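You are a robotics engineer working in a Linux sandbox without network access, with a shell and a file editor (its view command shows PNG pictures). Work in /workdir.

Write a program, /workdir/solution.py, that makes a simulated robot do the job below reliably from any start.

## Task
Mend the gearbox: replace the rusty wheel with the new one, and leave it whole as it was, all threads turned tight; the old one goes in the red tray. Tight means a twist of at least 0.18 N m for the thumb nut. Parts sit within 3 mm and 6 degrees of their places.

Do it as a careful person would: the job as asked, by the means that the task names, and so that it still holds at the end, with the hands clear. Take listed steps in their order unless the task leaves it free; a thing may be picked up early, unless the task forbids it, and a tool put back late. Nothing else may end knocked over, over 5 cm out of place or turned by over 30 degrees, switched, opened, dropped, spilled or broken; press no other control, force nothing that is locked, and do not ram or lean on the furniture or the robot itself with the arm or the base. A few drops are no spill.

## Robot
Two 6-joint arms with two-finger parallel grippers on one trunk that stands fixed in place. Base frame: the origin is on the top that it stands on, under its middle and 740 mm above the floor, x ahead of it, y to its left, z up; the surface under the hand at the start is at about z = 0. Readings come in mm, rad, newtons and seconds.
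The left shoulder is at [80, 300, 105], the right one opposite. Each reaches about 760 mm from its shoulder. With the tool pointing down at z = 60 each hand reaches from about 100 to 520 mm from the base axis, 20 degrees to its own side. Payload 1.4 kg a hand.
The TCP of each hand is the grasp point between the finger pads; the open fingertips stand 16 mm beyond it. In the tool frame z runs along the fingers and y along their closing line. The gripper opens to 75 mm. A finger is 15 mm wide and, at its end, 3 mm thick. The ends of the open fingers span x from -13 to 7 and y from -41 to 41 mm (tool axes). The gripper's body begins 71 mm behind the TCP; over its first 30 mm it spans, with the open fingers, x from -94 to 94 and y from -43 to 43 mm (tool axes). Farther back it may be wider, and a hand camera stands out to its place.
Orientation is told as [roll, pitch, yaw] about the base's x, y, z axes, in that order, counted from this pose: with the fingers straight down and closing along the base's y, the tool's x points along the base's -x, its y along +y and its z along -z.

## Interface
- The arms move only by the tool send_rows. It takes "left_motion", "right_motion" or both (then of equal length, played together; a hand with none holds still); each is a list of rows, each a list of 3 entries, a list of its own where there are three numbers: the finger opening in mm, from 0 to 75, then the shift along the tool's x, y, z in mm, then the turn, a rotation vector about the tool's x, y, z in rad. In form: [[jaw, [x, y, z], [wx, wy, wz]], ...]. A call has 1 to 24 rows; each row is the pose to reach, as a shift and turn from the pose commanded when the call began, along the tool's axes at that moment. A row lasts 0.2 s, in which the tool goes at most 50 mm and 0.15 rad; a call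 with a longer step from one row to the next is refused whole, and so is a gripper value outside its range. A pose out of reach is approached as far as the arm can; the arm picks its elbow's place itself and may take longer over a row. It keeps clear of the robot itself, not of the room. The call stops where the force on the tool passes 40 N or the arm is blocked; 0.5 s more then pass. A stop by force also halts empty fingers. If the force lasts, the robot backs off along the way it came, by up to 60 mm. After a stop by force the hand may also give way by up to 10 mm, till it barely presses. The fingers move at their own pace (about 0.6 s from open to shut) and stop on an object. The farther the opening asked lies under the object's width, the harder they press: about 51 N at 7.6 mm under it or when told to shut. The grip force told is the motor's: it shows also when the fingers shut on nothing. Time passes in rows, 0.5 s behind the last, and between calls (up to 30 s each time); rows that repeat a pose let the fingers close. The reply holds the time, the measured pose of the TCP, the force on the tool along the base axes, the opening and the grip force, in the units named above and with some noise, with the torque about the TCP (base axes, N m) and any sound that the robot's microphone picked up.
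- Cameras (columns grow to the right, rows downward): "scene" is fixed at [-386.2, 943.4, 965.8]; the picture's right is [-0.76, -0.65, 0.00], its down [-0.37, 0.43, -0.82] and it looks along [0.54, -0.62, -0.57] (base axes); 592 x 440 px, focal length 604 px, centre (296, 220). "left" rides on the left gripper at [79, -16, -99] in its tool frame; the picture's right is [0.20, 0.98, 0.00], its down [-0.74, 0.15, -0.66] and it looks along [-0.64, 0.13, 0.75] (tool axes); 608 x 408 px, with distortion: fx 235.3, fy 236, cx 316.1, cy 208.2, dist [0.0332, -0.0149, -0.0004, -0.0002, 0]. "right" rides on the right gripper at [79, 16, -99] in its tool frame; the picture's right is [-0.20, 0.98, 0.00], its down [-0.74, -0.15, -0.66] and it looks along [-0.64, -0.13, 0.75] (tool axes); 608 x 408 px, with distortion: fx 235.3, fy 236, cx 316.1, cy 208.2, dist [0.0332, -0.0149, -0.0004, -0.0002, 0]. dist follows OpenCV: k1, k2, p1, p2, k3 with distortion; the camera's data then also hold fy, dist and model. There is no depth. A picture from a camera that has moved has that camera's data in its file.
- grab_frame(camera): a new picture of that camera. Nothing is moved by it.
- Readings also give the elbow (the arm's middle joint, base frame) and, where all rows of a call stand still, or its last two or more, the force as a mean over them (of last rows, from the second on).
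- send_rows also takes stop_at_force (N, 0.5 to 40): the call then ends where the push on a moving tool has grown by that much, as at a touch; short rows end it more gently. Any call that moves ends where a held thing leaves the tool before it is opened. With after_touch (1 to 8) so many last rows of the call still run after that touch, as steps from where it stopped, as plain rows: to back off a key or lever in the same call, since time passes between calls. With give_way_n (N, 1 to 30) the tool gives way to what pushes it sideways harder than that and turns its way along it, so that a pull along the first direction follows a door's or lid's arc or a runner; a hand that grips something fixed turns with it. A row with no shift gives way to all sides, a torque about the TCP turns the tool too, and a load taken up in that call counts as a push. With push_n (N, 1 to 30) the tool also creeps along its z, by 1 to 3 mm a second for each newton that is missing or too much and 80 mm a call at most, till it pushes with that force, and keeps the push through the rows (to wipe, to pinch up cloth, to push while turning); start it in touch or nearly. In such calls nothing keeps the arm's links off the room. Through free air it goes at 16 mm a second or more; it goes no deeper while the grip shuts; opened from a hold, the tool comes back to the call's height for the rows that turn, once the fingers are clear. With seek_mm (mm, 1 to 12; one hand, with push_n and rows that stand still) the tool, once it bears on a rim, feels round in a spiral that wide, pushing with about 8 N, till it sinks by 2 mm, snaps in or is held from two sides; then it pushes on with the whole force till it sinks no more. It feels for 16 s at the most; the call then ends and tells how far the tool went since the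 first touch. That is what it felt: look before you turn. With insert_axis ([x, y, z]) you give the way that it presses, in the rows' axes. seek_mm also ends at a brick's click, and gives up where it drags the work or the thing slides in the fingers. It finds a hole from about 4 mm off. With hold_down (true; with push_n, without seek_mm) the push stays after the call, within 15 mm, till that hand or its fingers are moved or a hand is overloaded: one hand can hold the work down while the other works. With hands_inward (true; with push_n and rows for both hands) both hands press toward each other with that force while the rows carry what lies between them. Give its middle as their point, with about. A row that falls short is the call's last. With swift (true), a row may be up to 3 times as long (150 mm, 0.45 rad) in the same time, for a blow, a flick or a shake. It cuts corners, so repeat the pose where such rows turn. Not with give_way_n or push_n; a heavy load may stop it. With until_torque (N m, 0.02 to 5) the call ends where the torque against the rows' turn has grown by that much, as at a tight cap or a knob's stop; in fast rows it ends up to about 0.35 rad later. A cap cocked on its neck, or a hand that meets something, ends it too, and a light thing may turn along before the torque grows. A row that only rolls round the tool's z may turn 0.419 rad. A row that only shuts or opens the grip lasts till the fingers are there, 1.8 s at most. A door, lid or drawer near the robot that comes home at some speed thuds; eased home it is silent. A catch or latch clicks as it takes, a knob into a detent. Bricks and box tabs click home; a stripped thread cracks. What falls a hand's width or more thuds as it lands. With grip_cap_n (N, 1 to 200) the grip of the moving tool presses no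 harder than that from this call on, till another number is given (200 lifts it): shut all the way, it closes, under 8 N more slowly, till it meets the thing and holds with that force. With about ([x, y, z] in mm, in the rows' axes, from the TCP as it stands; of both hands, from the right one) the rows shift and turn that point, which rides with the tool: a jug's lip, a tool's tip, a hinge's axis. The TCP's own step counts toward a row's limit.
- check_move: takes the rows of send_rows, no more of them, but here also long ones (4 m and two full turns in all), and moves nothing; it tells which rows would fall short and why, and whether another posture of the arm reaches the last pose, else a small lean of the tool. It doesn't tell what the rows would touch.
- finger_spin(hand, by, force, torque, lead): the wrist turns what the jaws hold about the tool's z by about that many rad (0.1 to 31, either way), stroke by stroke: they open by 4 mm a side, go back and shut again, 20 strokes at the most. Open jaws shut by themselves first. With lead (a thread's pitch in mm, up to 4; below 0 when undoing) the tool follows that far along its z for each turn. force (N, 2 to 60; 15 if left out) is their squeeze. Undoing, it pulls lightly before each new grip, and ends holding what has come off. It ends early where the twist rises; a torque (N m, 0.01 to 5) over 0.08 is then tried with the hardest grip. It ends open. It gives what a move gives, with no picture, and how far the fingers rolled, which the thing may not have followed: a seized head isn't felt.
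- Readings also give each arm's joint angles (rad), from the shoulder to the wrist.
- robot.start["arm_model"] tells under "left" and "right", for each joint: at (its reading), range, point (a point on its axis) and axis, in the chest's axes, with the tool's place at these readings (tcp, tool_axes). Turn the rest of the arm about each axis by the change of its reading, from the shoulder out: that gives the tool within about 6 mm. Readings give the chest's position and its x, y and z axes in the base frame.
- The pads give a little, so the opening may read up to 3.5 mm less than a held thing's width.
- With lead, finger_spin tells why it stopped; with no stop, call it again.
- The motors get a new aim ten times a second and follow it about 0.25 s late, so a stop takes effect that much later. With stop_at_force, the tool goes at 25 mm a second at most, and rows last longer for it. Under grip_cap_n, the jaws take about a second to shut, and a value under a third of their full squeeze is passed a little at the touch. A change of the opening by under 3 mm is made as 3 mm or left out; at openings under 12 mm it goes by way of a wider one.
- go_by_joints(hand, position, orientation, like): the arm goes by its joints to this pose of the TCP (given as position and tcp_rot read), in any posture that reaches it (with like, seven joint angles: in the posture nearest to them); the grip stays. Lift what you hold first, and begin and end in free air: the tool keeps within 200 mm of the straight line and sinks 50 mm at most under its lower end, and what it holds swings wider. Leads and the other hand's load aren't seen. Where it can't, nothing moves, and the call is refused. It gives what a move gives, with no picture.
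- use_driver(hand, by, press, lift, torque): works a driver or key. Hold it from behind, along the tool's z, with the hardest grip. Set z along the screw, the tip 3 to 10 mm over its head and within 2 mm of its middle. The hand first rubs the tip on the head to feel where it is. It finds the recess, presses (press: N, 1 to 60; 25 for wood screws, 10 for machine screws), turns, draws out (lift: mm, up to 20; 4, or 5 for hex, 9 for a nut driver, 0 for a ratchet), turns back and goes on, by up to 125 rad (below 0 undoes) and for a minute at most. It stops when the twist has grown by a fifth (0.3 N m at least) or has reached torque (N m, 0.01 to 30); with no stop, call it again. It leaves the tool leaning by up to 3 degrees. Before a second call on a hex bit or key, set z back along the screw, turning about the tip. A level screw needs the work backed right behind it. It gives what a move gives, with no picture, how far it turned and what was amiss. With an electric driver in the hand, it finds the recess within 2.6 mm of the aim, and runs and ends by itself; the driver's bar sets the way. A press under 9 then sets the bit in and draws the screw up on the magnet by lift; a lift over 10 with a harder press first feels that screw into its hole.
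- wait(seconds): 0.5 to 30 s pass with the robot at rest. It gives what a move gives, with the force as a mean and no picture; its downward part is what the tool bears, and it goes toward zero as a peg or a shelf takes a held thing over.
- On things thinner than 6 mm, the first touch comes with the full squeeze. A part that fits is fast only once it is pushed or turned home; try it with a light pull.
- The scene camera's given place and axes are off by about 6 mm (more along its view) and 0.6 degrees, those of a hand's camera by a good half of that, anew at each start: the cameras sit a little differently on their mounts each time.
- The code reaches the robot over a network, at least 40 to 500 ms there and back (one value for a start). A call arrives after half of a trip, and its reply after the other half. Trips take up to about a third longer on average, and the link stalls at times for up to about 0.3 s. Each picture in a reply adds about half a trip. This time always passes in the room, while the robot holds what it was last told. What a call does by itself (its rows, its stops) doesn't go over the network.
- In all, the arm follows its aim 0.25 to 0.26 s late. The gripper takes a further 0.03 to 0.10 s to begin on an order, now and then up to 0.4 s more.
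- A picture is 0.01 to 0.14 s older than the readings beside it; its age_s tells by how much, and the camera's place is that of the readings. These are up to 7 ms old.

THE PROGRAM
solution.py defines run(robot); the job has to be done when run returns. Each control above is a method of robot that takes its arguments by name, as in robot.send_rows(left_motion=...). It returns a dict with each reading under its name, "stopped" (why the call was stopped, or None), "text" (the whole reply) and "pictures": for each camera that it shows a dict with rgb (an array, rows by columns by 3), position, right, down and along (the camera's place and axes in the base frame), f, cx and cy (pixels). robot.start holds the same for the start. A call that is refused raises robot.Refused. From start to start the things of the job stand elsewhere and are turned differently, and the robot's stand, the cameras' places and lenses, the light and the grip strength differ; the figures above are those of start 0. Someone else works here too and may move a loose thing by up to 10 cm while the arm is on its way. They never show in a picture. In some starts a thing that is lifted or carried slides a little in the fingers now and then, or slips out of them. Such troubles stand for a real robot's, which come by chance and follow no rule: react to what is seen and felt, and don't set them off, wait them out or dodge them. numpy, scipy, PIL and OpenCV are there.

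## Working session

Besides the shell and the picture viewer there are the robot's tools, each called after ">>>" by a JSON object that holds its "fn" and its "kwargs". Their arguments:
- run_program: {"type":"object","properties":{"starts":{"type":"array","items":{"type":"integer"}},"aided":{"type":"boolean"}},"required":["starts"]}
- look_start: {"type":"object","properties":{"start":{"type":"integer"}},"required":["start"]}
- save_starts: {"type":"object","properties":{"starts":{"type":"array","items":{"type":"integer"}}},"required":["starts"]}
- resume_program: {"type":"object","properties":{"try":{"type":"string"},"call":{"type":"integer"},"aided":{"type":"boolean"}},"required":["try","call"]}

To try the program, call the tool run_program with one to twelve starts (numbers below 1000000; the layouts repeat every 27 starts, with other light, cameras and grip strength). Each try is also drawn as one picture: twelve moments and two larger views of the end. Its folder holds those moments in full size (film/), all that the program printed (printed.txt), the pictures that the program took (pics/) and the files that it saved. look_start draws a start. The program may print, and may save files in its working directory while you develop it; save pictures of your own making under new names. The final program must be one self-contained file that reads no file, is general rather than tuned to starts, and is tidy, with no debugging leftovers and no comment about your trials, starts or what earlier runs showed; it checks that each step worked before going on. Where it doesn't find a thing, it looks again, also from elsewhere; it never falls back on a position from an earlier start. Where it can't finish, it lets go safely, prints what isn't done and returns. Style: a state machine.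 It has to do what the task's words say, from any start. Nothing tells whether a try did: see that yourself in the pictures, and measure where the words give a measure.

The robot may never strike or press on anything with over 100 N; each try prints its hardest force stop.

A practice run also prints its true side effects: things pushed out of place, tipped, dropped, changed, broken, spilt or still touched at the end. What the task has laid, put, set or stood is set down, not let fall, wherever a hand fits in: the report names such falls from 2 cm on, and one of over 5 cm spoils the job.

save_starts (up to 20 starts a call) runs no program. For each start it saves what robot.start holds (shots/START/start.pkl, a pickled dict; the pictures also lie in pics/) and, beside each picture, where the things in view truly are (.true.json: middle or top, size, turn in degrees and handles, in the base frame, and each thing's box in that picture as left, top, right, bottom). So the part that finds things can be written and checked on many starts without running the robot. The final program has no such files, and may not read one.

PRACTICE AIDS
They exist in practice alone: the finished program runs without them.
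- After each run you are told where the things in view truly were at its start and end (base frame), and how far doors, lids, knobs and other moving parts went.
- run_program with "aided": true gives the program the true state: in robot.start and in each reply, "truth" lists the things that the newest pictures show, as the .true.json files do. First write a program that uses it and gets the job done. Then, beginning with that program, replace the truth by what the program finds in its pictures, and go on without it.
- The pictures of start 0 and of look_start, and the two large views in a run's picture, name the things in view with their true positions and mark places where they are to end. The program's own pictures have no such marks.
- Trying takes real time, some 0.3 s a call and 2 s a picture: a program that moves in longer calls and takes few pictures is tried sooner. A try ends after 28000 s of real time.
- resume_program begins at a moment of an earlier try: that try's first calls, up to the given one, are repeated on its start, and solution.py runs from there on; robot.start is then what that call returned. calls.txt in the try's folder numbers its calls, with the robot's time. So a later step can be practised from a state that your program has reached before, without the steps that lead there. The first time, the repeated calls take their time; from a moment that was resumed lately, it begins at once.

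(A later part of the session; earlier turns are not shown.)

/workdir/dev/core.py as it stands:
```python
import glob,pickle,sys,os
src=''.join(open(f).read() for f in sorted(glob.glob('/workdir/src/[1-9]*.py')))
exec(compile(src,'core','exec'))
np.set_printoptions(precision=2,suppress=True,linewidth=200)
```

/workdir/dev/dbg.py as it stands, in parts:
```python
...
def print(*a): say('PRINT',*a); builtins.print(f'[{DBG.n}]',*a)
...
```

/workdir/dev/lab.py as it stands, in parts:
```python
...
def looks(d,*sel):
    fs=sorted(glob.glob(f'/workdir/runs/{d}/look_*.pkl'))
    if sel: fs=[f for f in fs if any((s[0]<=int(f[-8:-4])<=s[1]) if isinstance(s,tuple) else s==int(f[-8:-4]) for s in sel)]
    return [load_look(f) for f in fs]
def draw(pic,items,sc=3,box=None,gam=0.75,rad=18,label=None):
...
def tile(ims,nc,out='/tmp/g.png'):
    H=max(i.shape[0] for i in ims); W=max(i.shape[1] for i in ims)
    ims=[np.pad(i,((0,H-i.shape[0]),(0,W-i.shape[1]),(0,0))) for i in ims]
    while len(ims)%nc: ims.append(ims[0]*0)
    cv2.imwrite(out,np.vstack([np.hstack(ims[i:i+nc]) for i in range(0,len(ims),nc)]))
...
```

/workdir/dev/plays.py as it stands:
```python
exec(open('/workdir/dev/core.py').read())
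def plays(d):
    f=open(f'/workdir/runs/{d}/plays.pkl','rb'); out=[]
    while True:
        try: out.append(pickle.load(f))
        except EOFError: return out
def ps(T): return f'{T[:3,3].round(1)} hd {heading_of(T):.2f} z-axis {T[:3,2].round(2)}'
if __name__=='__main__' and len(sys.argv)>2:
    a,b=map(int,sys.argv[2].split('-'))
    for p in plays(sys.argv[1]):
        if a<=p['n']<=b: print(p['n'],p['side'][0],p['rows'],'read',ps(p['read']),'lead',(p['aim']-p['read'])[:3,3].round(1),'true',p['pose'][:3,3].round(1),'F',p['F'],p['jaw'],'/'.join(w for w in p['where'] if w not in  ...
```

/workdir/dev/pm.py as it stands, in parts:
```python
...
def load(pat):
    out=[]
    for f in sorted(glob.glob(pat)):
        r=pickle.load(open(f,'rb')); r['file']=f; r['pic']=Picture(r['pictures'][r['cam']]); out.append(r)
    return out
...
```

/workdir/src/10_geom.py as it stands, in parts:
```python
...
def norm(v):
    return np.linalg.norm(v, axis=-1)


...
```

View /tmp/g.png

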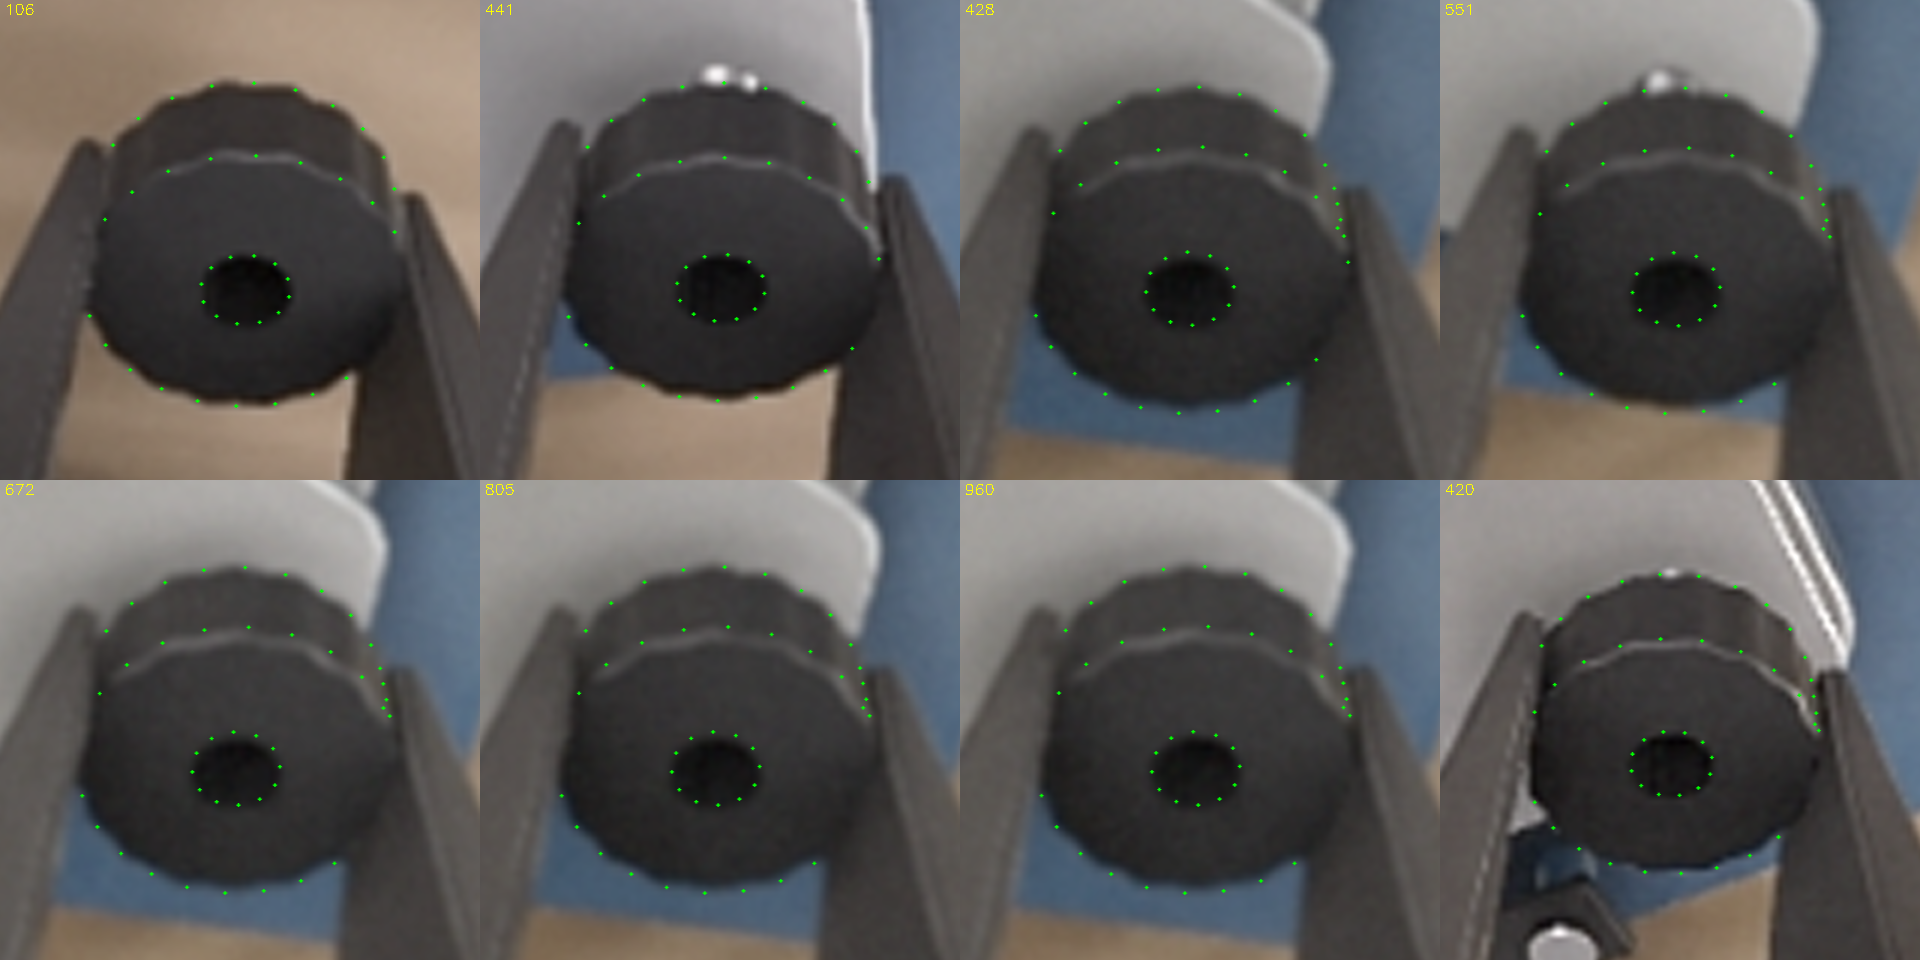

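```bash
cd /workdir && ls runs/016_start3 | grep -v look_ | head; f=runs/016_start3/log.txt; [ -f $f ] || f=runs/016_start3/printed.txt; sed -n '/nuts_on/,$p' $f | grep -E "sink|twirl|tighten|line_up|PRINT|!!" | cut -c1-200 | head -48; echo; sed -n '/new_wheel_in/,/cover_on/p' runs/018_start32/log.txt | grep -vE "find_box|locate" | cut -c1-220 | head -60
```

```text
calls.txt
film
film.png
pics
plays.pkl
printed.txt
solution.py
state_0000.pkl
state_0028.pkl
state_0052.pkl
[339 560s]   < line_up thumb nut <-74.0,0.0,46.2 y-30.0 t0.0> 60.50 = None l p=[166.4  71.8  78.7] hd=-0.64 tilt=0.00 lead=[ 1.2 -2.   3.2] F=[-0.6, 0.3, -0.8] Mz=0.0 jaw=28.6 under=60.3
[344 570s]   < sink thumb nut 54.20 6.00 = True l p=[165.8  71.3  72.7] hd=-0.65 tilt=0.01 lead=[ 1.6 -1.4 -6.1] F=[1.8, -1.1, 6.4] Mz=-0.04 jaw=28.6 under=54.2
[345 573s]   < twirl [166.78  71.74  72.7 ] -0.65 -3.23 -0.51 = True l p=[167.4  70.8  72.7] hd=3.06 tilt=0.00 lead=[-0.7  0.9 -0.5] F=[0.4, 0.2, 2.1] Mz=0.07 jaw=28.4
[347 577s]   < twirl [166.78  71.74  73.19] -3.22 0.97 = True l p=[167.8  71.3  72.3] hd=0.96 tilt=0.00 lead=[-0.9  0.4  0.8] F=[2.5, -2.0, 1.6] Mz=-0.03 jaw=41.4
[349 582s]   < twirl [166.78  71.74  72.19] 0.97 -3.23 -0.84 = True l p=[165.3  71.1  71.9] hd=3.06 tilt=0.01 lead=[ 1.4  0.9 -0.6] F=[-0.4, -2.8, 1.3] Mz=0.04 jaw=28.3
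[351 586s]   < twirl [166.78  71.74  72.35] -3.22 0.97 = True l p=[169.1  70.6  71.9] hd=0.97 tilt=0.01 lead=[-2.2  1.1  0.5] F=[0.3, 1.4, 0.0] Mz=-0.06 jaw=41.3
[353 590s]   < twirl [166.78  71.74  71.35] 0.97 -3.23 -0.84 = True l p=[165.2  70.7  71.9] hd=3.06 tilt=0.01 lead=[ 1.5  1.  -1.4] F=[-2.2, 1.7, 4.0] Mz=0.06 jaw=28.1
[355 595s]   < twirl [166.78  71.74  71.52] -3.22 0.97 = True l p=[168.7  70.8  71.4] hd=0.96 tilt=0.00 lead=[-1.8  1.   0.2] F=[2.5, -3.0, 0.9] Mz=-0.04 jaw=41.0
[357 599s]   < twirl [166.78  71.74  70.52] 0.97 -3.23 -0.84 = True l p=[165.1  70.7  71. ] hd=3.05 tilt=0.01 lead=[ 1.6  0.9 -1.2] F=[1.4, -6.3, 3.3] Mz=0.13 jaw=28.0
[359 604s]   < twirl [166.78  71.74  70.68] -3.23 0.97 = True l p=[168.   72.   69.9] hd=0.96 tilt=0.00 lead=[-1.  -0.3  0.8] F=[1.2, -1.4, 1.4] Mz=-0.05 jaw=41.0
[361 608s]   < twirl [166.78  71.74  69.68] 0.97 -3.23 -0.84 = True l p=[164.6  70.7  69.8] hd=3.05 tilt=0.01 lead=[ 2.   0.9 -0.9] F=[-1.2, 2.8, 0.2] Mz=0.14 jaw=27.8
[363 612s]   < twirl [166.78  71.74  69.84] -3.23 0.97 = True l p=[168.2  70.6  69.1] hd=0.96 tilt=0.01 lead=[-1.4  1.   0.8] F=[2.3, -2.3, 1.7] Mz=-0.03 jaw=40.9
[365 617s]   < twirl [166.78  71.74  68.84] 0.97 -3.23 -0.84 = True l p=[165.4  70.6  68.8] hd=3.06 tilt=0.00 lead=[ 1.3  1.1 -0.8] F=[-0.1, 1.0, 0.1] Mz=0.1 jaw=27.8
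[367 621s]   < twirl [166.78  71.74  69.01] -3.23 0.97 = True l p=[168.3  70.9  69.3] hd=0.96 tilt=0.01 lead=[-1.5  0.7 -0.2] F=[1.9, -3.2, 1.3] Mz=-0.06 jaw=40.9
[369 626s]   < twirl [166.78  71.74  68.01] 0.97 -3.23 -0.84 = True l p=[165.4  71.1  68.2] hd=3.06 tilt=0.01 lead=[ 1.2  0.6 -0.9] F=[1.0, -2.1, 2.7] Mz=0.06 jaw=27.8
[371 630s]   < twirl [166.78  71.74  68.17] -3.22 0.97 = True l p=[167.4  71.2  68.7] hd=0.96 tilt=0.00 lead=[-0.6  0.5 -0.5] F=[1.9, -3.6, 1.8] Mz=-0.03 jaw=40.9
[373 634s]   < twirl [166.78  71.74  67.17] 0.97 -3.23 -0.84 = True l p=[166.3  71.2  67.8] hd=3.06 tilt=0.00 lead=[ 0.4  0.6 -1.3] F=[-0.4, 1.8, -2.6] Mz=0.13 jaw=27.8
[375 639s]   < twirl [166.78  71.74  67.34] -3.23 0.97 = True l p=[167.3  71.4  67.2] hd=0.97 tilt=0.00 lead=[-0.6  0.3  0.2] F=[-0.4, 0.6, -1.2] Mz=-0.05 jaw=40.9
[377 643s]   < twirl [166.78  71.74  66.34] 0.97 -3.23 -0.84 = True l p=[165.6  70.7  66.8] hd=3.06 tilt=0.01 lead=[ 1.1  1.1 -1.3] F=[0.1, -1.6, 4.6] Mz=0.12 jaw=27.8
[379 648s]   < twirl [166.78  71.74  66.5 ] -3.23 0.97 = True l p=[167.8  71.9  66.6] hd=0.97 tilt=0.00 lead=[-1.1 -0.2 -0.1] F=[2.4, -4.1, 1.2] Mz=0.05 jaw=40.9
[381 651s]   !! send_rows: stopped in row 8 (left hand): the torque grew by the amount asked; the commanded pose is now the measured one
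[381 651s]   < twirl [166.78  71.74  65.5 ] 0.97 -3.23 -0.80 = False l p=[167.7  69.8  66.6] hd=-0.85 tilt=0.02 lead=[0. 0. 0.] F=[2.3, -0.2, 0.3] Mz=-0.4 jaw=27.8
[384 655s]   < tighten left thumb nut -0.85 = (-1.03, True) l p=[166.6  69.5  66.4] hd=-0.93 tilt=0.02 lead=[0.8 0.5 0.2] F=[1.5, 0.5, -0.6] Mz=0.47 jaw=27.8
[448 714s]   < line_up thumb nut <74.0,0.0,46.2 y180.0 t0.0> 60.50 = None r p=[151.5 -75.9  79.9] hd=0.41 tilt=0.00 lead=[-0.4  0.1  2.1] F=[-0.9, 0.1, 0.1] Mz=0.03 jaw=28.2 under=59.1
[451 718s]   < sink thumb nut 54.20 6.00 = True r p=[150.4 -76.4  75. ] hd=0.41 tilt=0.01 lead=[ 0.7  0.9 -5.8] F=[0.8, 1.4, 4.5] Mz=-0.01 jaw=28.1 under=54.1
[452 721s]   !! send_rows: stopped in row 7 (right hand): the torque grew by the amount asked; the commanded pose is now the measured one
[452 721s]   < twirl [151.23 -75.73  72.7 ] 0.41 -0.92 -0.26 = False r p=[149.9 -74.9  74.9] hd=-0.66 tilt=0.00 lead=[0. 0. 0.] F=[-1.1, -1.5, -0.5] Mz=-0.02 jaw=28.1
[454 724s]   < twirl [151.23 -75.73  73.44] -0.66 1.08 = True r p=[151.7 -77.2  73.3] hd=1.09 tilt=0.00 lead=[-0.7  1.3  0.2] F=[0.0, 0.6, -0.2] Mz=-0.05 jaw=41.0
[467 740s]   < tighten right thumb nut 1.08 = (0.36, False) r p=[149.1 -75.7  73.1] hd=0.40 tilt=0.06 lead=[ 0.1 -0.3 -0.8] F=[2.3, -0.8, -0.1] Mz=0.1 jaw=28.7
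[468 741s]   !! send_rows: stopped in row 3 (right hand): the torque grew by the amount asked; the commanded pose is now the measured one
[468 741s]   < twirl [151.23 -75.73  72.44] 0.36 -0.92 -0.25 = False r p=[150.  -76.1  73.3] hd=0.32 tilt=0.01 lead=[0. 0. 0.] F=[-1.9, -0.4, -0.1] Mz=-0.12 jaw=28.4
[480 756s]   < tighten right thumb nut 0.32 = (-0.40, False) r p=[149.9 -75.   73. ] hd=-0.37 tilt=0.08 lead=[-0.9 -1.3 -2.1] F=[2.2, 0.5, 1.6] Mz=0.07 jaw=28.2
[482 762s]   < twirl [151.23 -75.73  73.18] -0.40 3.28 = True r p=[151.1 -74.5  73.9] hd=-2.99 tilt=0.01 lead=[ 0.5 -1.1 -0.6] F=[0.0, 3.1, 0.7] Mz=0.0 jaw=41.2
[484 769s]   < twirl [151.23 -75.73  72.18] 3.28 -0.92 -0.84 = True r p=[152.3 -76.4  72.3] hd=-0.89 tilt=0.01 lead=[-1.2  0.5 -0.7] F=[-0.7, 2.5, 0.7] Mz=0.08 jaw=28.1
[486 775s]   < twirl [151.23 -75.73  72.35] -0.89 3.28 = True r p=[150.9 -73.9  72.6] hd=-2.98 tilt=0.01 lead=[ 0.6 -1.7 -0.2] F=[0.3, 3.6, 1.5] Mz=-0.03 jaw=41.0
[488 783s]   < twirl [151.23 -75.73  71.35] 3.28 -0.92 -0.84 = True r p=[152.4 -76.3  71.3] hd=-0.88 tilt=0.01 lead=[-1.2  0.5 -0.3] F=[0.3, 0.7, 1.5] Mz=0.07 jaw=28.0
[490 790s]   < twirl [151.23 -75.73  71.51] -0.88 3.28 = True r p=[152.4 -74.3  71.4] hd=-2.99 tilt=0.00 lead=[-1.1 -1.5  0.1] F=[-2.0, 3.4, 1.6] Mz=-0.06 jaw=41.0
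[492 797s]   < twirl [151.23 -75.73  70.51] 3.28 -0.92 -0.84 = True r p=[151.2 -75.8  70.1] hd=-0.89 tilt=0.01 lead=[-0.  -0.1 -0.1] F=[-0.3, -0.1, 0.0] Mz=0.06 jaw=28.0
[494 803s]   < twirl [151.23 -75.73  70.67] -0.89 3.28 = True r p=[151.9 -74.1  71.1] hd=-2.99 tilt=0.00 lead=[-0.5 -1.7 -0.4] F=[-0.7, 4.2, 1.2] Mz=-0.07 jaw=41.0
[496 811s]   < twirl [151.23 -75.73  69.67] 3.28 -0.92 -0.84 = True r p=[152.  -76.4  69.6] hd=-0.89 tilt=0.00 lead=[-0.9  0.5 -0.7] F=[1.1, 3.1, 2.2] Mz=0.06 jaw=28.0
[498 817s]   < twirl [151.23 -75.73  69.84] -0.89 3.28 = True r p=[151.5 -74.6  70. ] hd=-2.98 tilt=0.00 lead=[-0.2 -1.1 -0. ] F=[-1.0, 3.5, 1.7] Mz=-0.04 jaw=41.0
[500 825s]   < twirl [151.23 -75.73  68.84] 3.28 -0.92 -0.84 = True r p=[152.8 -76.9  67.9] hd=-0.89 tilt=0.01 lead=[-1.7  1.1  0.4] F=[-0.4, 2.4, 0.9] Mz=0.03 jaw=28.1
[502 831s]   < twirl [151.23 -75.73  69.  ] -0.89 3.28 = True r p=[151.2 -74.6  69.3] hd=-2.99 tilt=0.00 lead=[ 0.2 -1.2 -0.3] F=[-1.2, -1.4, -0.9] Mz=-0.06 jaw=41.0
[504 839s]   < twirl [151.23 -75.73  68.  ] 3.28 -0.92 -0.84 = True r p=[151.4 -76.3  68. ] hd=-0.89 tilt=0.01 lead=[-0.3  0.5 -0.5] F=[-0.2, -1.5, -0.1] Mz=0.06 jaw=27.8
[506 845s]   < twirl [151.23 -75.73  68.17] -0.89 3.28 = True r p=[151.1 -74.9  68. ] hd=-2.99 tilt=0.01 lead=[ 0.3 -0.9  0.3] F=[0.3, 3.2, 0.9] Mz=-0.05 jaw=40.9
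[508 852s]   < twirl [151.23 -75.73  67.17] 3.28 -0.92 -0.84 = True r p=[152.3 -76.5  66.4] hd=-0.89 tilt=0.01 lead=[-1.3  0.6  0.3] F=[1.2, 3.9, 0.9] Mz=0.02 jaw=28.1
[510 858s]   < twirl [151.23 -75.73  67.33] -0.89 3.28 = True r p=[151.6 -75.2  67.1] hd=-2.98 tilt=0.00 lead=[-0.3 -0.5  0.3] F=[-1.0, 3.8, 1.6] Mz=-0.06 jaw=41.0
[512 866s]   < twirl [151.23 -75.73  66.33] 3.28 -0.92 -0.84 = True r p=[150.9 -76.   65.4] hd=-0.89 tilt=0.01 lead=[0.3 0.  0.3] F=[1.5, 1.9, 0.2] Mz=0.07 jaw=28.1

[223 442s] > new_wheel_in
[223 442s]  > pick new wheel .
[223 442s]   < choose_grip new wheel . (0.00, 0.19, -0.19, 0.38, 0.55) = (left, <0.0,0.0,34.0 y0.0 t0.0>) 
[224 448s]   < travel left <390.2,331.8,78.6 y3.1 t0.6> 35 = None l p=[388.8 332.3  77.9] hd=0.06 tilt=0.01 lead=[ 1.4 -0.5  0.9] F=[-2.5, 0.2, -1.4] Mz=0.01 jaw=34.8
[225 448s]   < spot new wheel . = True <388.4,328.0,-0.0 y4.1 t0.9> merit 0.85
[227 450s]   < spot new wheel . = True <389.2,327.7,-0.1 y4.0 t0.8> merit 0.89
[230 453s]   < spot new wheel . = True <388.9,327.1,0.5 y3.9 t0.9> merit 0.86
[230 453s]   < close_in left new wheel <0.0,0.0,34.0 y0.0 t0.0> = True l p=[389.1 327.7  34.1] hd=0.07 tilt=0.02 lead=[-0.6 -1.6 -3.2] F=[-0.1, 0.4, 0.8] Mz=-0.01 jaw=34.8
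[231 455s]   < squeeze left new wheel = None l p=[388.9 327.7  33.9] hd=0.07 tilt=0.01 lead=[-0.4 -1.5 -2.9] F=[0.2, 0.0, 1.0] Mz=0.0 jaw=20.0
[232 455s]   < fit_held new wheel . = 0.71 grip at [ 0.01  0.24 -0.59] axis [-0. -0.] yaw -0.2
[234 459s]   < draw_up new wheel 12.47 = True l p=[387.4 326.6  47.2] hd=0.07 tilt=0.02 lead=[ 1.  -0.3  5.8] F=[-0.5, 0.0, -3.9] Mz=-0.05 jaw=20.0 under=13.8
[235 464s]  < travel left <275.6,6.4,109.4 y-48.8 t0.1> = None l p=[275.5   7.  107.2] hd=-0.86 tilt=0.01 lead=[ 0.  -0.7  2.3] F=[-1.8, 3.2, -2.5] Mz=0.0 jaw=20.0
[236 464s]  < fit_held new wheel . = 0.56 grip at [ 0.37  0.14 -0.61] axis [-0. -0.] yaw -0.0
[236 464s]  < fit_mounted brass wheel . . . = (<21.3,0.0,28.0 y15.0 t0.0>, 0.48) 
[236 464s]  < brass_turn left = -0.00 
[236 464s]  > insert new wheel <-21.2,-0.0,28.0 y90.0 t0.0> 28.00
[237 466s]   < travel left <275.9,6.2,109.4 y-49.0 t0.1> = None l p=[276.1   7.1 106.4] hd=-0.86 tilt=0.00 lead=[-0.3 -0.8  3. ] F=[-1.9, 1.9, -2.7] Mz=0.01 jaw=20.0
[238 466s]   < fit_held new wheel . = 0.57 grip at [ 0.33  0.17 -0.6 ] axis [-0. -0.] yaw 0.1
[243 472s]   < fit_held new wheel . = 0.50 grip at [ 0.36  0.15 -0.75] axis [-0. -0.] yaw 0.3
[251 480s]   < fit_held new wheel . = 0.53 grip at [ 0.31  0.12 -0.74] axis [-0. -0.] yaw 0.1
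[251 480s]   < line_up new wheel <-21.2,-0.0,28.0 y90.0 t0.0> 45.50 = None l p=[275.9   6.7  79. ] hd=-0.86 tilt=0.00 lead=[-0.1  1.3  2. ] F=[0.6, -1.0, -1.7] Mz=-0.04 jaw=20.0 under=45.7
[257 493s]   < wiggle 2.40 0.06 = True l p=[275.9   7.7  63.3] hd=-0.86 tilt=0.02 lead=[ 0.3  0.3 -7.1] F=[1.5, -2.0, 4.2] Mz=0.01 jaw=20.0
[259 500s]   < wiggle 3.20 0.06 = True l p=[275.    7.3  62.9] hd=-0.86 tilt=0.02 lead=[ 1.1  0.7 -7.7] F=[0.1, 0.1, 3.2] Mz=0.01 jaw=20.0
[261 507s]   < wiggle 4.00 0.06 = True l p=[275.4   7.2  62.9] hd=-0.86 tilt=0.02 lead=[ 0.7  0.8 -7.6] F=[-3.9, 4.9, 0.2] Mz=0.05 jaw=20.0
[262 508s]   < sink new wheel 28.00 6.00 = False l p=[275.4   7.1  63. ] hd=-0.86 tilt=0.02 lead=[ 0.6  0.7 -7.5] F=[-0.7, 0.7, 2.6] Mz=0.0 jaw=20.0 under=29.7
[264 512s]   < draw_up new wheel 48 = True l p=[275.7   8.4  83.1] hd=-0.86 tilt=0.00 lead=[ 0.4 -0.3  3.4] F=[-4.3, 3.7, -3.6] Mz=0.02 jaw=20.0 under=49.8
[271 518s]   < fit_held new wheel . = 0.47 grip at [ 0.38  0.1  -0.69] axis [-0. -0.] yaw 0.2
[274 521s]   < fit_held new wheel . = 0.50 grip at [ 0.32  0.11 -0.69] axis [-0. -0.] yaw 0.1
[280 526s]   < fit_held new wheel . = 0.51 grip at [ 0.36  0.08 -0.71] axis [-0.  0.] yaw 0.2
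[280 526s]   < line_up new wheel <-21.2,-0.0,28.0 y90.0 t0.0> 45.50 = None l p=[276.2   6.1  79. ] hd=-0.86 tilt=0.00 lead=[1.5 1.  5.2] F=[1.0, -2.7, -2.3] Mz=0.0 jaw=20.0 under=45.7
[287 541s]   < wiggle 2.40 0.06 = True l p=[275.2   6.1  62.9] hd=-0.86 tilt=0.02 lead=[ 2.4  1.  -7.7] F=[-1.1, 1.4, 2.3] Mz=0.03 jaw=20.0
[289 548s]   < wiggle 3.20 0.06 = True l p=[275.4   6.1  63.2] hd=-0.86 tilt=0.02 lead=[ 2.3  0.8 -7.8] F=[-0.3, -0.9, 3.4] Mz=0.03 jaw=20.0
[291 555s]   < wiggle 4.00 0.06 = True l p=[275.7   6.3  63.1] hd=-0.86 tilt=0.02 lead=[ 2.   0.7 -7.8] F=[0.2, -2.0, 3.7] Mz=0.0 jaw=20.0
[292 556s]   < sink new wheel 28.00 6.00 = False l p=[275.8   6.3  63.1] hd=-0.86 tilt=0.02 lead=[ 2.   0.7 -7.8] F=[1.2, -2.4, 4.0] Mz=0.01 jaw=20.0 under=29.8
[294 560s]   < draw_up new wheel 48 = True l p=[276.7   5.9  81.9] hd=-0.86 tilt=0.01 lead=[1.  1.1 3.1] F=[-1.5, 0.8, -2.7] Mz=0.09 jaw=20.0 under=48.6
[298 563s]   < fit_held new wheel . = 0.51 grip at [ 0.29  0.07 -0.68] axis [-0.  0.] yaw 0.2
[301 566s]   < fit_held new wheel . = 0.49 grip at [ 0.37  0.05 -0.65] axis [-0.  0.] yaw 0.3
[309 574s]   < fit_held new wheel . = 0.52 grip at [ 0.3   0.09 -0.62] axis [-0.  0.] yaw 0.2
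[312 576s]   < fit_held new wheel . = 0.52 grip at [ 0.29  0.09 -0.65] axis [-0.  0.] yaw 0.1
[321 585s]   < fit_held new wheel . = 0.48 grip at [ 0.34  0.07 -0.68] axis [-0.  0.] yaw 0.2
[321 585s]   < line_up new wheel <-21.2,-0.0,28.0 y90.0 t0.0> 45.50 = None l p=[276.1   5.5  80.1] hd=-0.86 tilt=0.00 lead=[1.2 1.6 2. ] F=[0.1, -1.0, -0.2] Mz=0.01 jaw=20.0 under=46.7
[327 598s]   < wiggle 2.40 0.06 = True l p=[275.8   6.4  63.3] hd=-0.86 tilt=0.01 lead=[ 1.5  0.7 -6.1] F=[-0.7, -0.4, 3.3] Mz=0.01 jaw=20.0
[329 605s]   < wiggle 3.20 0.06 = True l p=[275.7   6.8  63.1] hd=-0.86 tilt=0.02 lead=[ 1.6  0.4 -8. ] F=[0.4, -1.6, 5.1] Mz=-0.01 jaw=20.0
[331 612s]   < wiggle 4.00 0.06 = True l p=[275.6   6.8  63.2] hd=-0.87 tilt=0.02 lead=[ 1.8  0.3 -7.9] F=[-5.4, 5.0, 1.8] Mz=0.05 jaw=20.0
[332 613s]   < sink new wheel 28.00 6.00 = False l p=[275.5   6.8  63.3] hd=-0.87 tilt=0.02 lead=[ 1.8  0.4 -8. ] F=[-1.5, 1.0, 2.3] Mz=-0.03 jaw=20.0 under=29.9
[334 617s]   < draw_up new wheel 48 = True l p=[275.7   6.5  83. ] hd=-0.87 tilt=0.01 lead=[1.6 0.8 4.5] F=[-1.6, 0.3, -3.4] Mz=0.02 jaw=20.0 under=49.7
[334 617s] PRINT Trouble with 'put in the new wheel': the new wheel doesn't go on.
[334 617s] > new_wheel_in
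[335 619s]  < travel left <276.3,6.1,109.3 y-49.2 t0.1> = None l p=[275.7   5.8 104.7] hd=-0.86 tilt=0.00 lead=[0.4 0.3 4.7] F=[-0.7, 2.1, -2.3] Mz=0.01 jaw=20.0
[336 619s]  < fit_held new wheel . = 0.54 grip at [ 0.23  0.14 -0.57] axis [-0. -0.] yaw 0.4
[336 619s]  < fit_mounted brass wheel . . . = (<21.2,0.0,28.0 y14.9 t0.0>, 0.50) 
[336 619s]  < brass_turn left = -0.00 
[336 619s]  > insert new wheel <-21.3,0.0,28.0 y90.1 t0.0> 28.00
[337 622s]   < travel left <276.0,6.2,109.4 y-49.4 t0.1> = None l p=[276.6   7.1 104. ] hd=-0.86 tilt=0.01 lead=[-0.4 -0.9  5.3] F=[-0.1, 0.8, -2.4] Mz=-0.01 jaw=20.0
[338 622s]   < fit_held new wheel . = 0.54 grip at [ 0.23  0.14 -0.56] axis [-0. -0.] yaw 0.5
[345 629s]   < fit_held new wheel . = 0.50 grip at [-0.15  0.11 -0.64] axis [0. 0.] yaw -0.8
[345 629s]   < line_up new wheel <-21.3,0.0,28.0 y90.1 t0.0> 45.50 = None l p=[275.8   6.8  79.4] hd=-0.86 tilt=0.00 lead=[ 1.3 -0.1  6.6] F=[-0.7, -0.3, -1.7] Mz=0.0 jaw=20.0 under=46.1
[352 644s]   < wiggle 2.40 0.06 = True l p=[275.8   6.8  63.1] hd=-0.87 tilt=0.02 lead=[ 1.1 -0.  -6.9] F=[1.1, -1.3, 4.3] Mz=-0.02 jaw=20.0
[354 651s]   < wiggle 3.20 0.06 = True l p=[276.    6.3  62.8] hd=-0.87 tilt=0.02 lead=[ 1.1  0.5 -7.5] F=[0.7, -1.1, 3.0] Mz=-0.07 jaw=20.0
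[355 652s]   < sink new wheel 28.00 6.00 = True l p=[276.    6.3  62.8] hd=-0.87 tilt=0.02 lead=[ 1.1  0.5 -7.5] F=[0.5, -0.4, 3.8] Mz=-0.07 jaw=20.0 under=29.4
```

```bash
cd /workdir && for d in runs/018*; do echo "== $d $(grep -c . $d/log.txt)"; grep -E "SLID|left the tool|slipped" $d/log.txt | cut -c1-170 | head -6; done; sed -n '/crank_off/,+22p' runs/018_start31/log.txt | cut -c1-220 | head -30; python3 dev/plays.py 018_start31 38-52 | cut -c1-220
```

```text
== runs/018_start27 336
[110 187s]   < fit_held thumb nut . = 0.49 grip at [-1.58  0.79  0.56] axis [ 0. -0.] yaw -153.1 SLID
[175 337s]   < fit_held thumb nut . = 0.42 grip at [-1.18 -0.55  1.93] axis [0.04 0.  ] yaw 94.8 SLID
== runs/018_start28 353
[336 495s]   < fit_held thumb nut . = 0.50 grip at [-2.28  0.72  1.54] axis [-0.02 -0.  ] yaw -132.3 SLID
[524 690s]  !! send_rows: stopped in row 3 (left hand): the held thing left the tool; the commanded pose is now the measured one
== runs/018_start31 156
[44 67s]   !! send_rows: heard: pop | stopped in row 7 (left hand): the held thing left the tool; the commanded pose is now the measured one
[44 67s] PRINT Trouble with 'take off the crank': the crank has slipped out.
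== runs/018_start32 474
[409 726s]   < fit_held thumb nut . = 0.46 grip at [-3.85  1.08  4.29] axis [ 0.02 -0.  ] yaw 149.0 SLID
[419 736s]   < fit_held thumb nut . = 0.45 grip at [-5.16  1.38  6.18] axis [ 0.06 -0.  ] yaw 150.8 SLID
== runs/018_start36 70
== runs/018_start38 267
[128 303s]   < fit_held thumb nut . = 0.46 grip at [ 0.22 -0.62  1.81] axis [0.04 0.  ] yaw 124.9 SLID
== runs/018_start40 333
== runs/018_start41 59
== runs/018_start45 70
== runs/018_start46 358
[102 178s]   < fit_held thumb nut . = 0.51 grip at [0.4  0.45 0.11] axis [0.04 0.  ] yaw -147.8 SLID
[168 293s]   < fit_held thumb nut . = 0.47 grip at [-3.4  -0.94  3.28] axis [0.02 0.  ] yaw 107.2 SLID
[253 394s]  < fit_held new wheel . = 0.47 grip at [ 0.3  -0.36  1.68] axis [0.19 0.01] yaw 28.9 SLID
[372 506s]   < fit_held thumb nut . = 0.50 grip at [-1.88  0.36  2.15] axis [-0.01  0.  ] yaw -114.3 SLID
[415 546s]   < fit_held thumb nut . = 0.53 grip at [-4.24  1.08  5.29] axis [0.02 0.  ] yaw -111.2 SLID
[542 671s]  !! send_rows: stopped in row 7 (left hand): the held thing left the tool; the commanded pose is now the measured one
== runs/018_start48 271
[188 359s]   < fit_held thumb nut . = 0.47 grip at [-1.13 -0.81  3.19] axis [ 0.02 -0.  ] yaw 89.8 SLID
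[273 466s]  < fit_held new wheel . = 0.66 grip at [ 0.26  0.46 -0.45] axis [-0.02  0.  ] yaw -29.8 SLID
== runs/018_start50 96
[30 51s] > crank_off
[30 51s]  > pick crank
[30 51s]   > locate crank
[30 51s]   < choose_grip crank None (0.00, 0.19, -0.19, 0.38, 0.55) = (left, <0.0,0.0,20.5 y75.7 t0.0>) 
[31 56s]   < travel left <245.1,39.0,114.5 y-35.4 t0.0> 40 = None l p=[245.   41.3 117.6] hd=-0.61 tilt=0.00 lead=[ 0.1 -2.3 -3.2] F=[-1.1, 2.0, -1.4] Mz=0.01 jaw=40.2
[32 56s]   < find_box . = (<250.1,58.0,1.5 y-111.4 t0.4>, 0.54) 
[35 58s]   < find_box . = (<256.1,56.8,-0.1 y-111.5 t0.0>, 0.53) 
[41 63s]   < find_box . = (<256.3,56.9,0.5 y-111.7 t0.1>, 0.54) 
[41 63s]   < close_in left crank <0.0,0.0,20.5 y75.7 t0.0> = True l p=[249.1  36.5  68.5] hd=-0.63 tilt=0.00 lead=[-0.1 -1.  -1. ] F=[-1.7, 1.9, -0.6] Mz=-0.01 jaw=40.2
[42 65s]   < squeeze left crank = None l p=[249.1  36.4  68.6] hd=-0.63 tilt=0.00 lead=[-0.2 -0.9 -1. ] F=[0.3, 1.7, 0.1] Mz=0.03 jaw=25.0
[43 65s]   < fit_held crank . = 0.54 grip at [ 0.43  0.38 -0.93] axis [0. 0.] yaw -75.6
[44 67s]   !! send_rows: heard: pop | stopped in row 7 (left hand): the held thing left the tool; the commanded pose is now the measured one
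[44 67s] PRINT Trouble with 'take off the crank': the crank has slipped out.
[45 68s] > crank_off
[45 68s]  > locate crank
[46 71s]   < travel left <211.2,78.6,150.0 y-54.3 t8.6> 75.00 = None l p=[211.8  78.  149.8] hd=-0.94 tilt=0.15 lead=[-0.5  0.7  0.2] F=[1.8, -1.8, -0.3] Mz=0.03 jaw=74.9
[47 71s]   < spot crank . = False <249.1,37.0,66.0 y-111.7 t0.4> merit 0.41
[48 76s]   < travel left <192.8,38.8,150.0 y-8.4 t8.6> 75.00 = None l p=[192.3  39.6 149.8] hd=-0.15 tilt=0.15 lead=[ 0.4 -1.   0.2] F=[-0.9, 2.4, -1.2] Mz=-0.05 jaw=74.9
[49 76s]   < spot crank . = False <249.1,37.0,66.0 y-111.7 t0.4> merit 0.43
[50 82s]   < travel left <211.2,78.6,150.0 y-54.3 t8.6> 75.00 = None l p=[210.3  78.5 149.3] hd=-0.95 tilt=0.15 lead=[0.9 0.  0.7] F=[0.4, -1.6, 0.5] Mz=-0.01 jaw=74.9
[51 82s]   < spot crank . = False <249.1,37.0,66.0 y-111.7 t0.4> merit 0.42
[52 88s]   < travel left <255.0,385.0,150.0 y22.9 t5.7> = None l p=[254.  383.  151.4] hd=0.40 tilt=0.10 lead=[ 1.   2.  -1.3] F=[-0.6, -1.6, -1.5] Mz=0.04 jaw=74.9
[53 92s]   < travel right <244.4,-42.9,150.0 y52.5 t8.6> 75.00 = None r p=[245.7 -42.8 151.2] hd=0.92 tilt=0.15 lead=[-1.4 -0.2 -1.2] F=[-1.3, -2.3, -1.5] Mz=0.03 jaw=74.9
[144 350s] > crank_off
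[144 350s]  > locate crank
[145 354s]   !! send_rows: left hand out of reach, approached as far as the arm can: row 6 (row 6: the arm would meet the robot's body; short by 6.0 mm and 0.0 rad)
[145 354s] PRINT Trouble with 'take off the crank': the left hand was stopped on its way.
[145 354s] > crank_off
[145 354s]  > locate crank
[146 356s]   !! send_rows: left hand out of reach, approached as far as the arm can: row 3 (row 3: the arm would meet the robot's body; short by 23.0 mm and 0.017 rad)
38 l 1 read [244.2  46.7  68.2] hd -0.59 z-axis [-0.02  0.03 -1.  ] lead [ 0.2 -0.9 -2. ] true [248.4  37.5  68.1] F [-0.5, 1.5, 0.7] 40.2 reach_for/close_in/settle
39 l 1 read [245.   47.   68.6] hd -0.59 z-axis [-0.02  0.03 -1.  ] lead [-0.5 -1.6 -1.2] true [249.1  37.9  68.4] F [-1.8, 3.0, -1.8] 40.2 reach_for/close_in/settle
40 l 1 read [244.1  45.7  69.3] hd -0.59 z-axis [-0.02  0.03 -1.  ] lead [-0.1 -1.  -1. ] true [248.4  36.7  69. ] F [-1.7, 1.9, -0.6] 40.2 reach_for/close_in/settle
42 l 2 read [244.2  45.6  69.3] hd -0.59 z-axis [-0.02  0.03 -1.  ] lead [-0.2 -0.9 -1. ] true [249.1  36.4  68.6] F [0.3, 1.7, 0.1] 25.0 pick/squeeze/grip
44 l 7 read [244.5  45.5  86.3] hd -0.59 z-axis [-0.02  0.04 -1.  ] lead [0. 0. 0.] true [249.3  36.3  85.6] F [-0.2, 0.5, 0.2] 0.0 pick/draw_up/shift
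45 l 2 read [244.8  45.7  86.2] hd -0.59 z-axis [-0.02  0.04 -1.  ] lead [-0.3 -0.2  0.1] true [249.5  36.4  85.3] F [0.8, -0.9, 0.7] 14.0 <module>/run/work/recover/grip
46 l 8 read [206.9  87.5 148.4] hd -0.90 z-axis [ 0.08 -0.09 -0.99] lead [-0.5  0.7  0.2] true [211.8  78.  149.8] F [1.8, -1.8, -0.3] 74.9 glimpse/view/travel
48 l 15 read [189.6  49.1 148.4] hd -0.11 z-axis [ 0.14  0.01 -0.99] lead [ 0.4 -1.   0.2] true [192.3  39.6 149.8] F [-0.9, 2.4, -1.2] 74.9 glimpse/view/travel
50 l 15 read [205.5  88.2 147.9] hd -0.91 z-axis [ 0.08 -0.09 -0.99] lead [0.9 0.  0.7] true [210.3  78.5 149.3] F [0.4, -1.6, 0.5] 74.9 glimpse/view/travel
52 l 18 read [243.8 379.8 149.9] hd 0.44 z-axis [ 0.06  0.03 -1.  ] lead [ 1.   2.  -1.3] true [254.  383.  151.4] F [-0.6, -1.6, -1.5] 74.9 travel/retire/travel
```

```bash
cd /workdir && cat > /tmp/t1.py <<'EOF'
import glob,pickle,numpy as np
for d in sorted(glob.glob('/workdir/runs/018*')+glob.glob('/workdir/runs/017*')):
    last={}
    for f in sorted(glob.glob(d+'/look_*.pkl')):
        D=pickle.load(open(f,'rb'))
        for t in D['truth'] or []:
            k=t['name']; p=np.array(t.get('middle',t.get('centre',t.get('top',[0,0,0]))),float)
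            if k in last and np.linalg.norm(p-last[k][0])>8 and not any(w in k for w in('nut','crank','cover')): print(d[-11:],k,last[k][1],f[-8:-4],last[k][0],p)
            last[k]=(p,f[-8:-4])
print(D['truth'])
EOF
python3 /tmp/t1.py | cut -c1-1500 | head -60
```

```text
018_start28 rusty wheel 0219 0223 [203.  40.  45.] [ 371. -361.   73.]
018_start28 rusty wheel 0223 0231 [ 371. -361.   73.] [ 371. -361.   21.]
018_start28 new wheel 0245 0249 [312. 290.  27.] [206.  41.  89.]
018_start28 new wheel 0251 0258 [206.  39.  90.] [204.  39.  61.]
018_start28 new wheel 0258 0267 [204.  39.  61.] [203.  40.  45.]
018_start32 rusty wheel 0211 0215 [272.  12.  45.] [ 368. -346.   74.]
018_start32 rusty wheel 0215 0223 [ 368. -346.   74.] [ 369. -346.   21.]
018_start32 new wheel 0232 0236 [382. 334.  17.] [274.  12.  88.]
018_start32 new wheel 0238 0243 [274.  13.  88.] [273.  12.  59.]
018_start32 new wheel 0321 0336 [273.  11.  62.] [274.  11.  86.]
018_start32 new wheel 0338 0345 [273.  13.  85.] [273.  12.  61.]
018_start32 new wheel 0345 0359 [273.  12.  61.] [272.  12.  45.]
018_start38 rusty wheel 0226 0230 [ 281. -147.   45.] [ 410. -435.   69.]
018_start38 rusty wheel 0230 0237 [ 410. -435.   69.] [ 412. -436.   21.]
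018_start46 rusty wheel 0214 0218 [223. -30.  45.] [ 273. -345.   73.]
018_start46 rusty wheel 0218 0226 [ 273. -345.   73.] [ 275. -346.   21.]
018_start46 new wheel 0250 0253 [175. 209.  17.] [223. -26.  86.]
018_start46 new wheel 0255 0265 [225. -28.  86.] [224. -31.  63.]
018_start46 new wheel 0292 0301 [222. -30.  62.] [222. -30.  45.]
018_start48 rusty wheel 0239 0243 [242.  60.  45.] [ 375. -189.   72.]
018_start48 rusty wheel 0243 0252 [ 375. -189.   72.] [ 377. -189.   21.]
018_start48 new wheel 0269 0273 [234. 394.  17.] [244.  61.  90.]
018_start48 new wheel 0275 0282 [243.  60.  88.] [242.  59.  62.]
018_start48 new wheel 0287 0297 [243.  60.  63.] [242.  61.  45.]
[{'name': 'gearbox housing', 'centre': [222.0, -105.0, 29.0], 'size': [240.0, 225.0, 58.0], 'yaw': -85.0, 'tilt': 0, 'foot_top_z': [0.0, 58.0]}, {'name': 'new wheel', 'centre': [281.0, 171.0, 25.0], 'size': [48.0, 48.0, 34.0], 'yaw': -173.0, 'tilt': 0, 'foot_top_z': [8.0, 42.0]}, {'name': 'gear cover', 'centre': [177.0, -109.0, 53.0], 'size': [180.0, 60.0, 23.0], 'yaw': -85.0, 'tilt': 0, 'foot_top_z': [42.0, 65.0]}, {'name': 'thumb nut', 'centre': [178.0, -34.0, 55.0], 'size': [30.0, 30.0, 17.0], 'yaw': -85.0, 'tilt': 0, 'foot_top_z': [46.0, 64.0]}, {'name': 'thumb nut', 'centre': [192.0, -182.0, 55.0], 'size': [30.0, 30.0, 17.0], 'yaw': -85.0, 'tilt': 0, 'foot_top_z': [46.0, 63.0]}, {'name': 'crank', 'centre': [237.0, -126.0, 76.0], 'size': [53.0, 121.0, 54.0], 'yaw': -70.0, 'tilt': 0, 'foot_top_z': [49.0, 103.0]}, {'name': 'rusty wheel', 'centre': [183.0, -87.0, 45.0], 'size': [48.0, 48.0, 34.0], 'yaw': -85.0, 'tilt': 0, 'foot_top_z': [28.0, 62.0]}, {'name': 'scrap', 'top': [330.0, -398.0, 4.0], 'size': [134.0, 104.0], 'yaw': -66.0}, {'name': 'red tray', 'centre': [330.0, -398.0, 16.0], 'size': [140.0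, 110.0, 32.0], 'yaw': -66.0, 'tilt': 0, 'foot_top_z': [0.0, 32.0]}, {'name': 'green parts tray', 'centre': [295.0, 134.0, 6.0], 'size': [130.0, 110.0, 11.0], 'yaw': -97.0, 'tilt': 0, 'foot_top_z': [0.0, 11.0]}, {'name': 'opener leaflet', 'centre': [545.0, 194.0, 133.0], 'size': [420.0, 193.0, 265.0], 'yaw': -90.0, 'tilt': 0, 'foot_top_z': [0.0, 265.0]}, {'name': 'yellow t-shir
```

```bash
cd /workdir && cat > /tmp/t2.py <<'EOF'
exec(open('/workdir/dev/ov.py').read().split("if __name__")[0])
ims=[]
for p in looks('018_start31',43,47,49)+looks('018_start46',250,253,265):
    ims.append(draw(p,[],1.3,np.array([60,0,560,300]),gam=0.8))
    print(p.n,[(t['name'],t['centre'],t['yaw'],t['tilt'],t['foot_top_z']) for t in p.D['truth'] if t['name'] in('crank','new wheel','gearbox housing')])
tile(ims,3)
EOF
python3 /tmp/t2.py; sed -n '/new_wheel_in/,/cover_on/p' runs/018_start46/log.txt | grep -vE "find_box|locate" | cut -c1-200 | head -30; grep -n "^4[2-5]\b" runs/018_start31/calls.txt | cut -c1-300
```

```text
43 [('gearbox housing', [284.0, 46.0, 29.0], -111.0, 0, [0.0, 58.0]), ('new wheel', [433.0, 267.0, 17.0], -7.0, 0, [0.0, 34.0]), ('crank', [288.0, 21.0, 76.0], -96.0, 0, [49.0, 103.0])]
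47 [('gearbox housing', [284.0, 46.0, 29.0], -111.0, 0, [0.0, 58.0]), ('new wheel', [433.0, 267.0, 17.0], -7.0, 0, [0.0, 34.0]), ('crank', [328.0, -8.0, 34.0], -99.0, 28, [-21.0, 89.0])]
49 [('gearbox housing', [284.0, 46.0, 29.0], -111.0, 0, [0.0, 58.0]), ('new wheel', [433.0, 267.0, 17.0], -7.0, 0, [0.0, 34.0]), ('crank', [328.0, -8.0, 34.0], -99.0, 28, [-21.0, 89.0])]
250 [('gearbox housing', [261.0, -49.0, 29.0], -86.0, 0, [0.0, 58.0]), ('new wheel', [175.0, 209.0, 17.0], -98.0, 0, [0.0, 34.0]), ('crank', [388.0, -250.0, 19.0], -118.0, 11, [-20.0, 58.0])]
253 [('gearbox housing', [261.0, -49.0, 29.0], -86.0, 0, [0.0, 58.0]), ('new wheel', [223.0, -26.0, 86.0], -27.0, 0, [69.0, 103.0]), ('crank', [388.0, -250.0, 19.0], -118.0, 11, [-20.0, 58.0])]
265 [('gearbox housing', [261.0, -49.0, 29.0], -86.0, 0, [0.0, 58.0]), ('new wheel', [224.0, -31.0, 63.0], -26.0, 0, [45.0, 80.0]), ('crank', [388.0, -250.0, 19.0], -118.0, 11, [-20.0, 58.0])]
[226 363s] > new_wheel_in
[226 363s]  > pick new wheel .
[226 363s]   < choose_grip new wheel . (0.00, 0.19, -0.19, 0.38, 0.55) = (right, <0.0,0.0,34.0 y-30.0 t10.9>) 
[228 371s]   < travel right <172.9,212.2,83.9 y-37.7 t11.2> 35 = None r p=[174.3 211.8  84.6] hd=-0.65 tilt=0.22 lead=[-1.4  0.4 -0.7] F=[0.9, 1.9, 1.8] Mz=0.02 jaw=35.1
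[229 371s]   < spot new wheel . = True <183.9,210.0,5.2 y-9.2 t0.3> merit 0.84
[232 374s]   < spot new wheel . = True <185.9,209.1,5.6 y-9.0 t0.7> merit 0.88
[242 382s]   < spot new wheel . = True <185.7,209.8,6.8 y-9.0 t1.3> merit 0.83
[246 385s]   < spot new wheel . = True <184.6,209.8,6.2 y-8.7 t1.5> merit 0.84
[248 387s]   < close_in right new wheel <0.0,0.0,34.0 y-30.0 t10.9> = True r p=[184.  208.8  39.8] hd=-0.68 tilt=0.21 lead=[-1.5  0.7  3.3] F=[1.7, 4.0, 0.0] Mz=-0.02 jaw=35.1
[249 388s]   < squeeze right new wheel = None r p=[184.1 208.2  40.9] hd=-0.68 tilt=0.20 lead=[-1.7  1.4  2.2] F=[1.4, 4.7, 0.8] Mz=0.04 jaw=20.0
[250 388s]   < fit_held new wheel . = 0.71 grip at [ 0.89 -0.23  0.87] axis [0.19 0.  ] yaw 30.0
[251 390s]   < draw_up new wheel 18.22 = True r p=[184.2 207.2  52.1] hd=-0.68 tilt=0.20 lead=[-1.6  2.2  5. ] F=[-0.5, -2.5, -2.8] Mz=0.01 jaw=20.0 under=17.4
[252 394s]  < travel right <227.2,-33.8,110.7 y32.0 t10.7> = None r p=[228.2 -32.  106. ] hd=0.56 tilt=0.19 lead=[-1.1 -2.   4.7] F=[1.1, 2.6, -0.7] Mz=-0.02 jaw=20.0
[253 394s]  < fit_held new wheel . = 0.47 grip at [ 0.3  -0.36  1.68] axis [0.19 0.01] yaw 28.9 SLID
[253 394s]  < fit_mounted brass wheel . . . = (<21.3,0.0,28.0 y15.3 t0.0>, 0.53) 
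[253 394s]  < brass_turn right = 0.01 
[253 394s]  > insert new wheel <-21.2,0.0,28.0 y149.7 t0.0> 28.00
[254 396s]   < travel right <226.8,-33.7,111.6 y32.9 t10.7> = None r p=[228.8 -30.8 105.4] hd=0.58 tilt=0.18 lead=[-2.  -2.9  6.1] F=[1.7, 2.0, -1.3] Mz=-0.03 jaw=20.0
[255 396s]   < fit_held new wheel . = 0.44 grip at [ 0.23 -0.36  1.68] axis [0.19 0.01] yaw 28.8
[265 404s]   < fit_held new wheel . = 0.48 grip at [ 0.15 -0.54  1.62] axis [0.18 0.01] yaw 28.7
[274 410s]   < fit_held new wheel . = 0.47 grip at [ 0.15 -0.54  1.61] axis [0.18 0.01] yaw 28.8
[281 415s]   < fit_held new wheel . = 0.44 grip at [ 0.14 -0.51  1.64] axis [0.18 0.01] yaw 28.8
[283 416s]   < fit_held new wheel . = 0.47 grip at [ 0.15 -0.51  1.57] axis [0.19 0.01] yaw 28.8
[292 423s]   < fit_held new wheel . = 0.47 grip at [ 0.16 -0.51  1.59] axis [0.19 0.01] yaw 28.8
[292 423s]   < line_up new wheel <-21.2,0.0,28.0 y149.7 t0.0> 45.50 = None r p=[226.3 -32.7  81.3] hd=0.58 tilt=0.19 lead=[-2.9 -2.   2. ] F=[4.3, 4.8, 0.3] Mz=-0.06 jaw=20.0 under=45.8
[297 429s]   < sink new wheel 28.00 6.00 = True r p=[225.9 -32.8  64.1] hd=0.58 tilt=0.19 lead=[-2.4 -1.8 -5.7] F=[2.1, 4.4, 4.4] Mz=-0.01 jaw=20.0 under=28.6
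[301 433s]  < fit_mounted new wheel . . . = (<-21.4,-0.0,27.4 y150.5 t0.3>, 0.53) 
[301 433s]  < sits new wheel . = True 
[302 433s]  < fit_mounted brass wheel . . . = (<21.3,0.1,28.1 y15.5 t0.0>, 0.52) 
[302 433s]  < brass_turn right = 0.01 
42:42 64.9 s send_rows
43:43 65.0 s grab_frame
44:44 67.2 s send_rows
45:45 68.4 s send_rows
```

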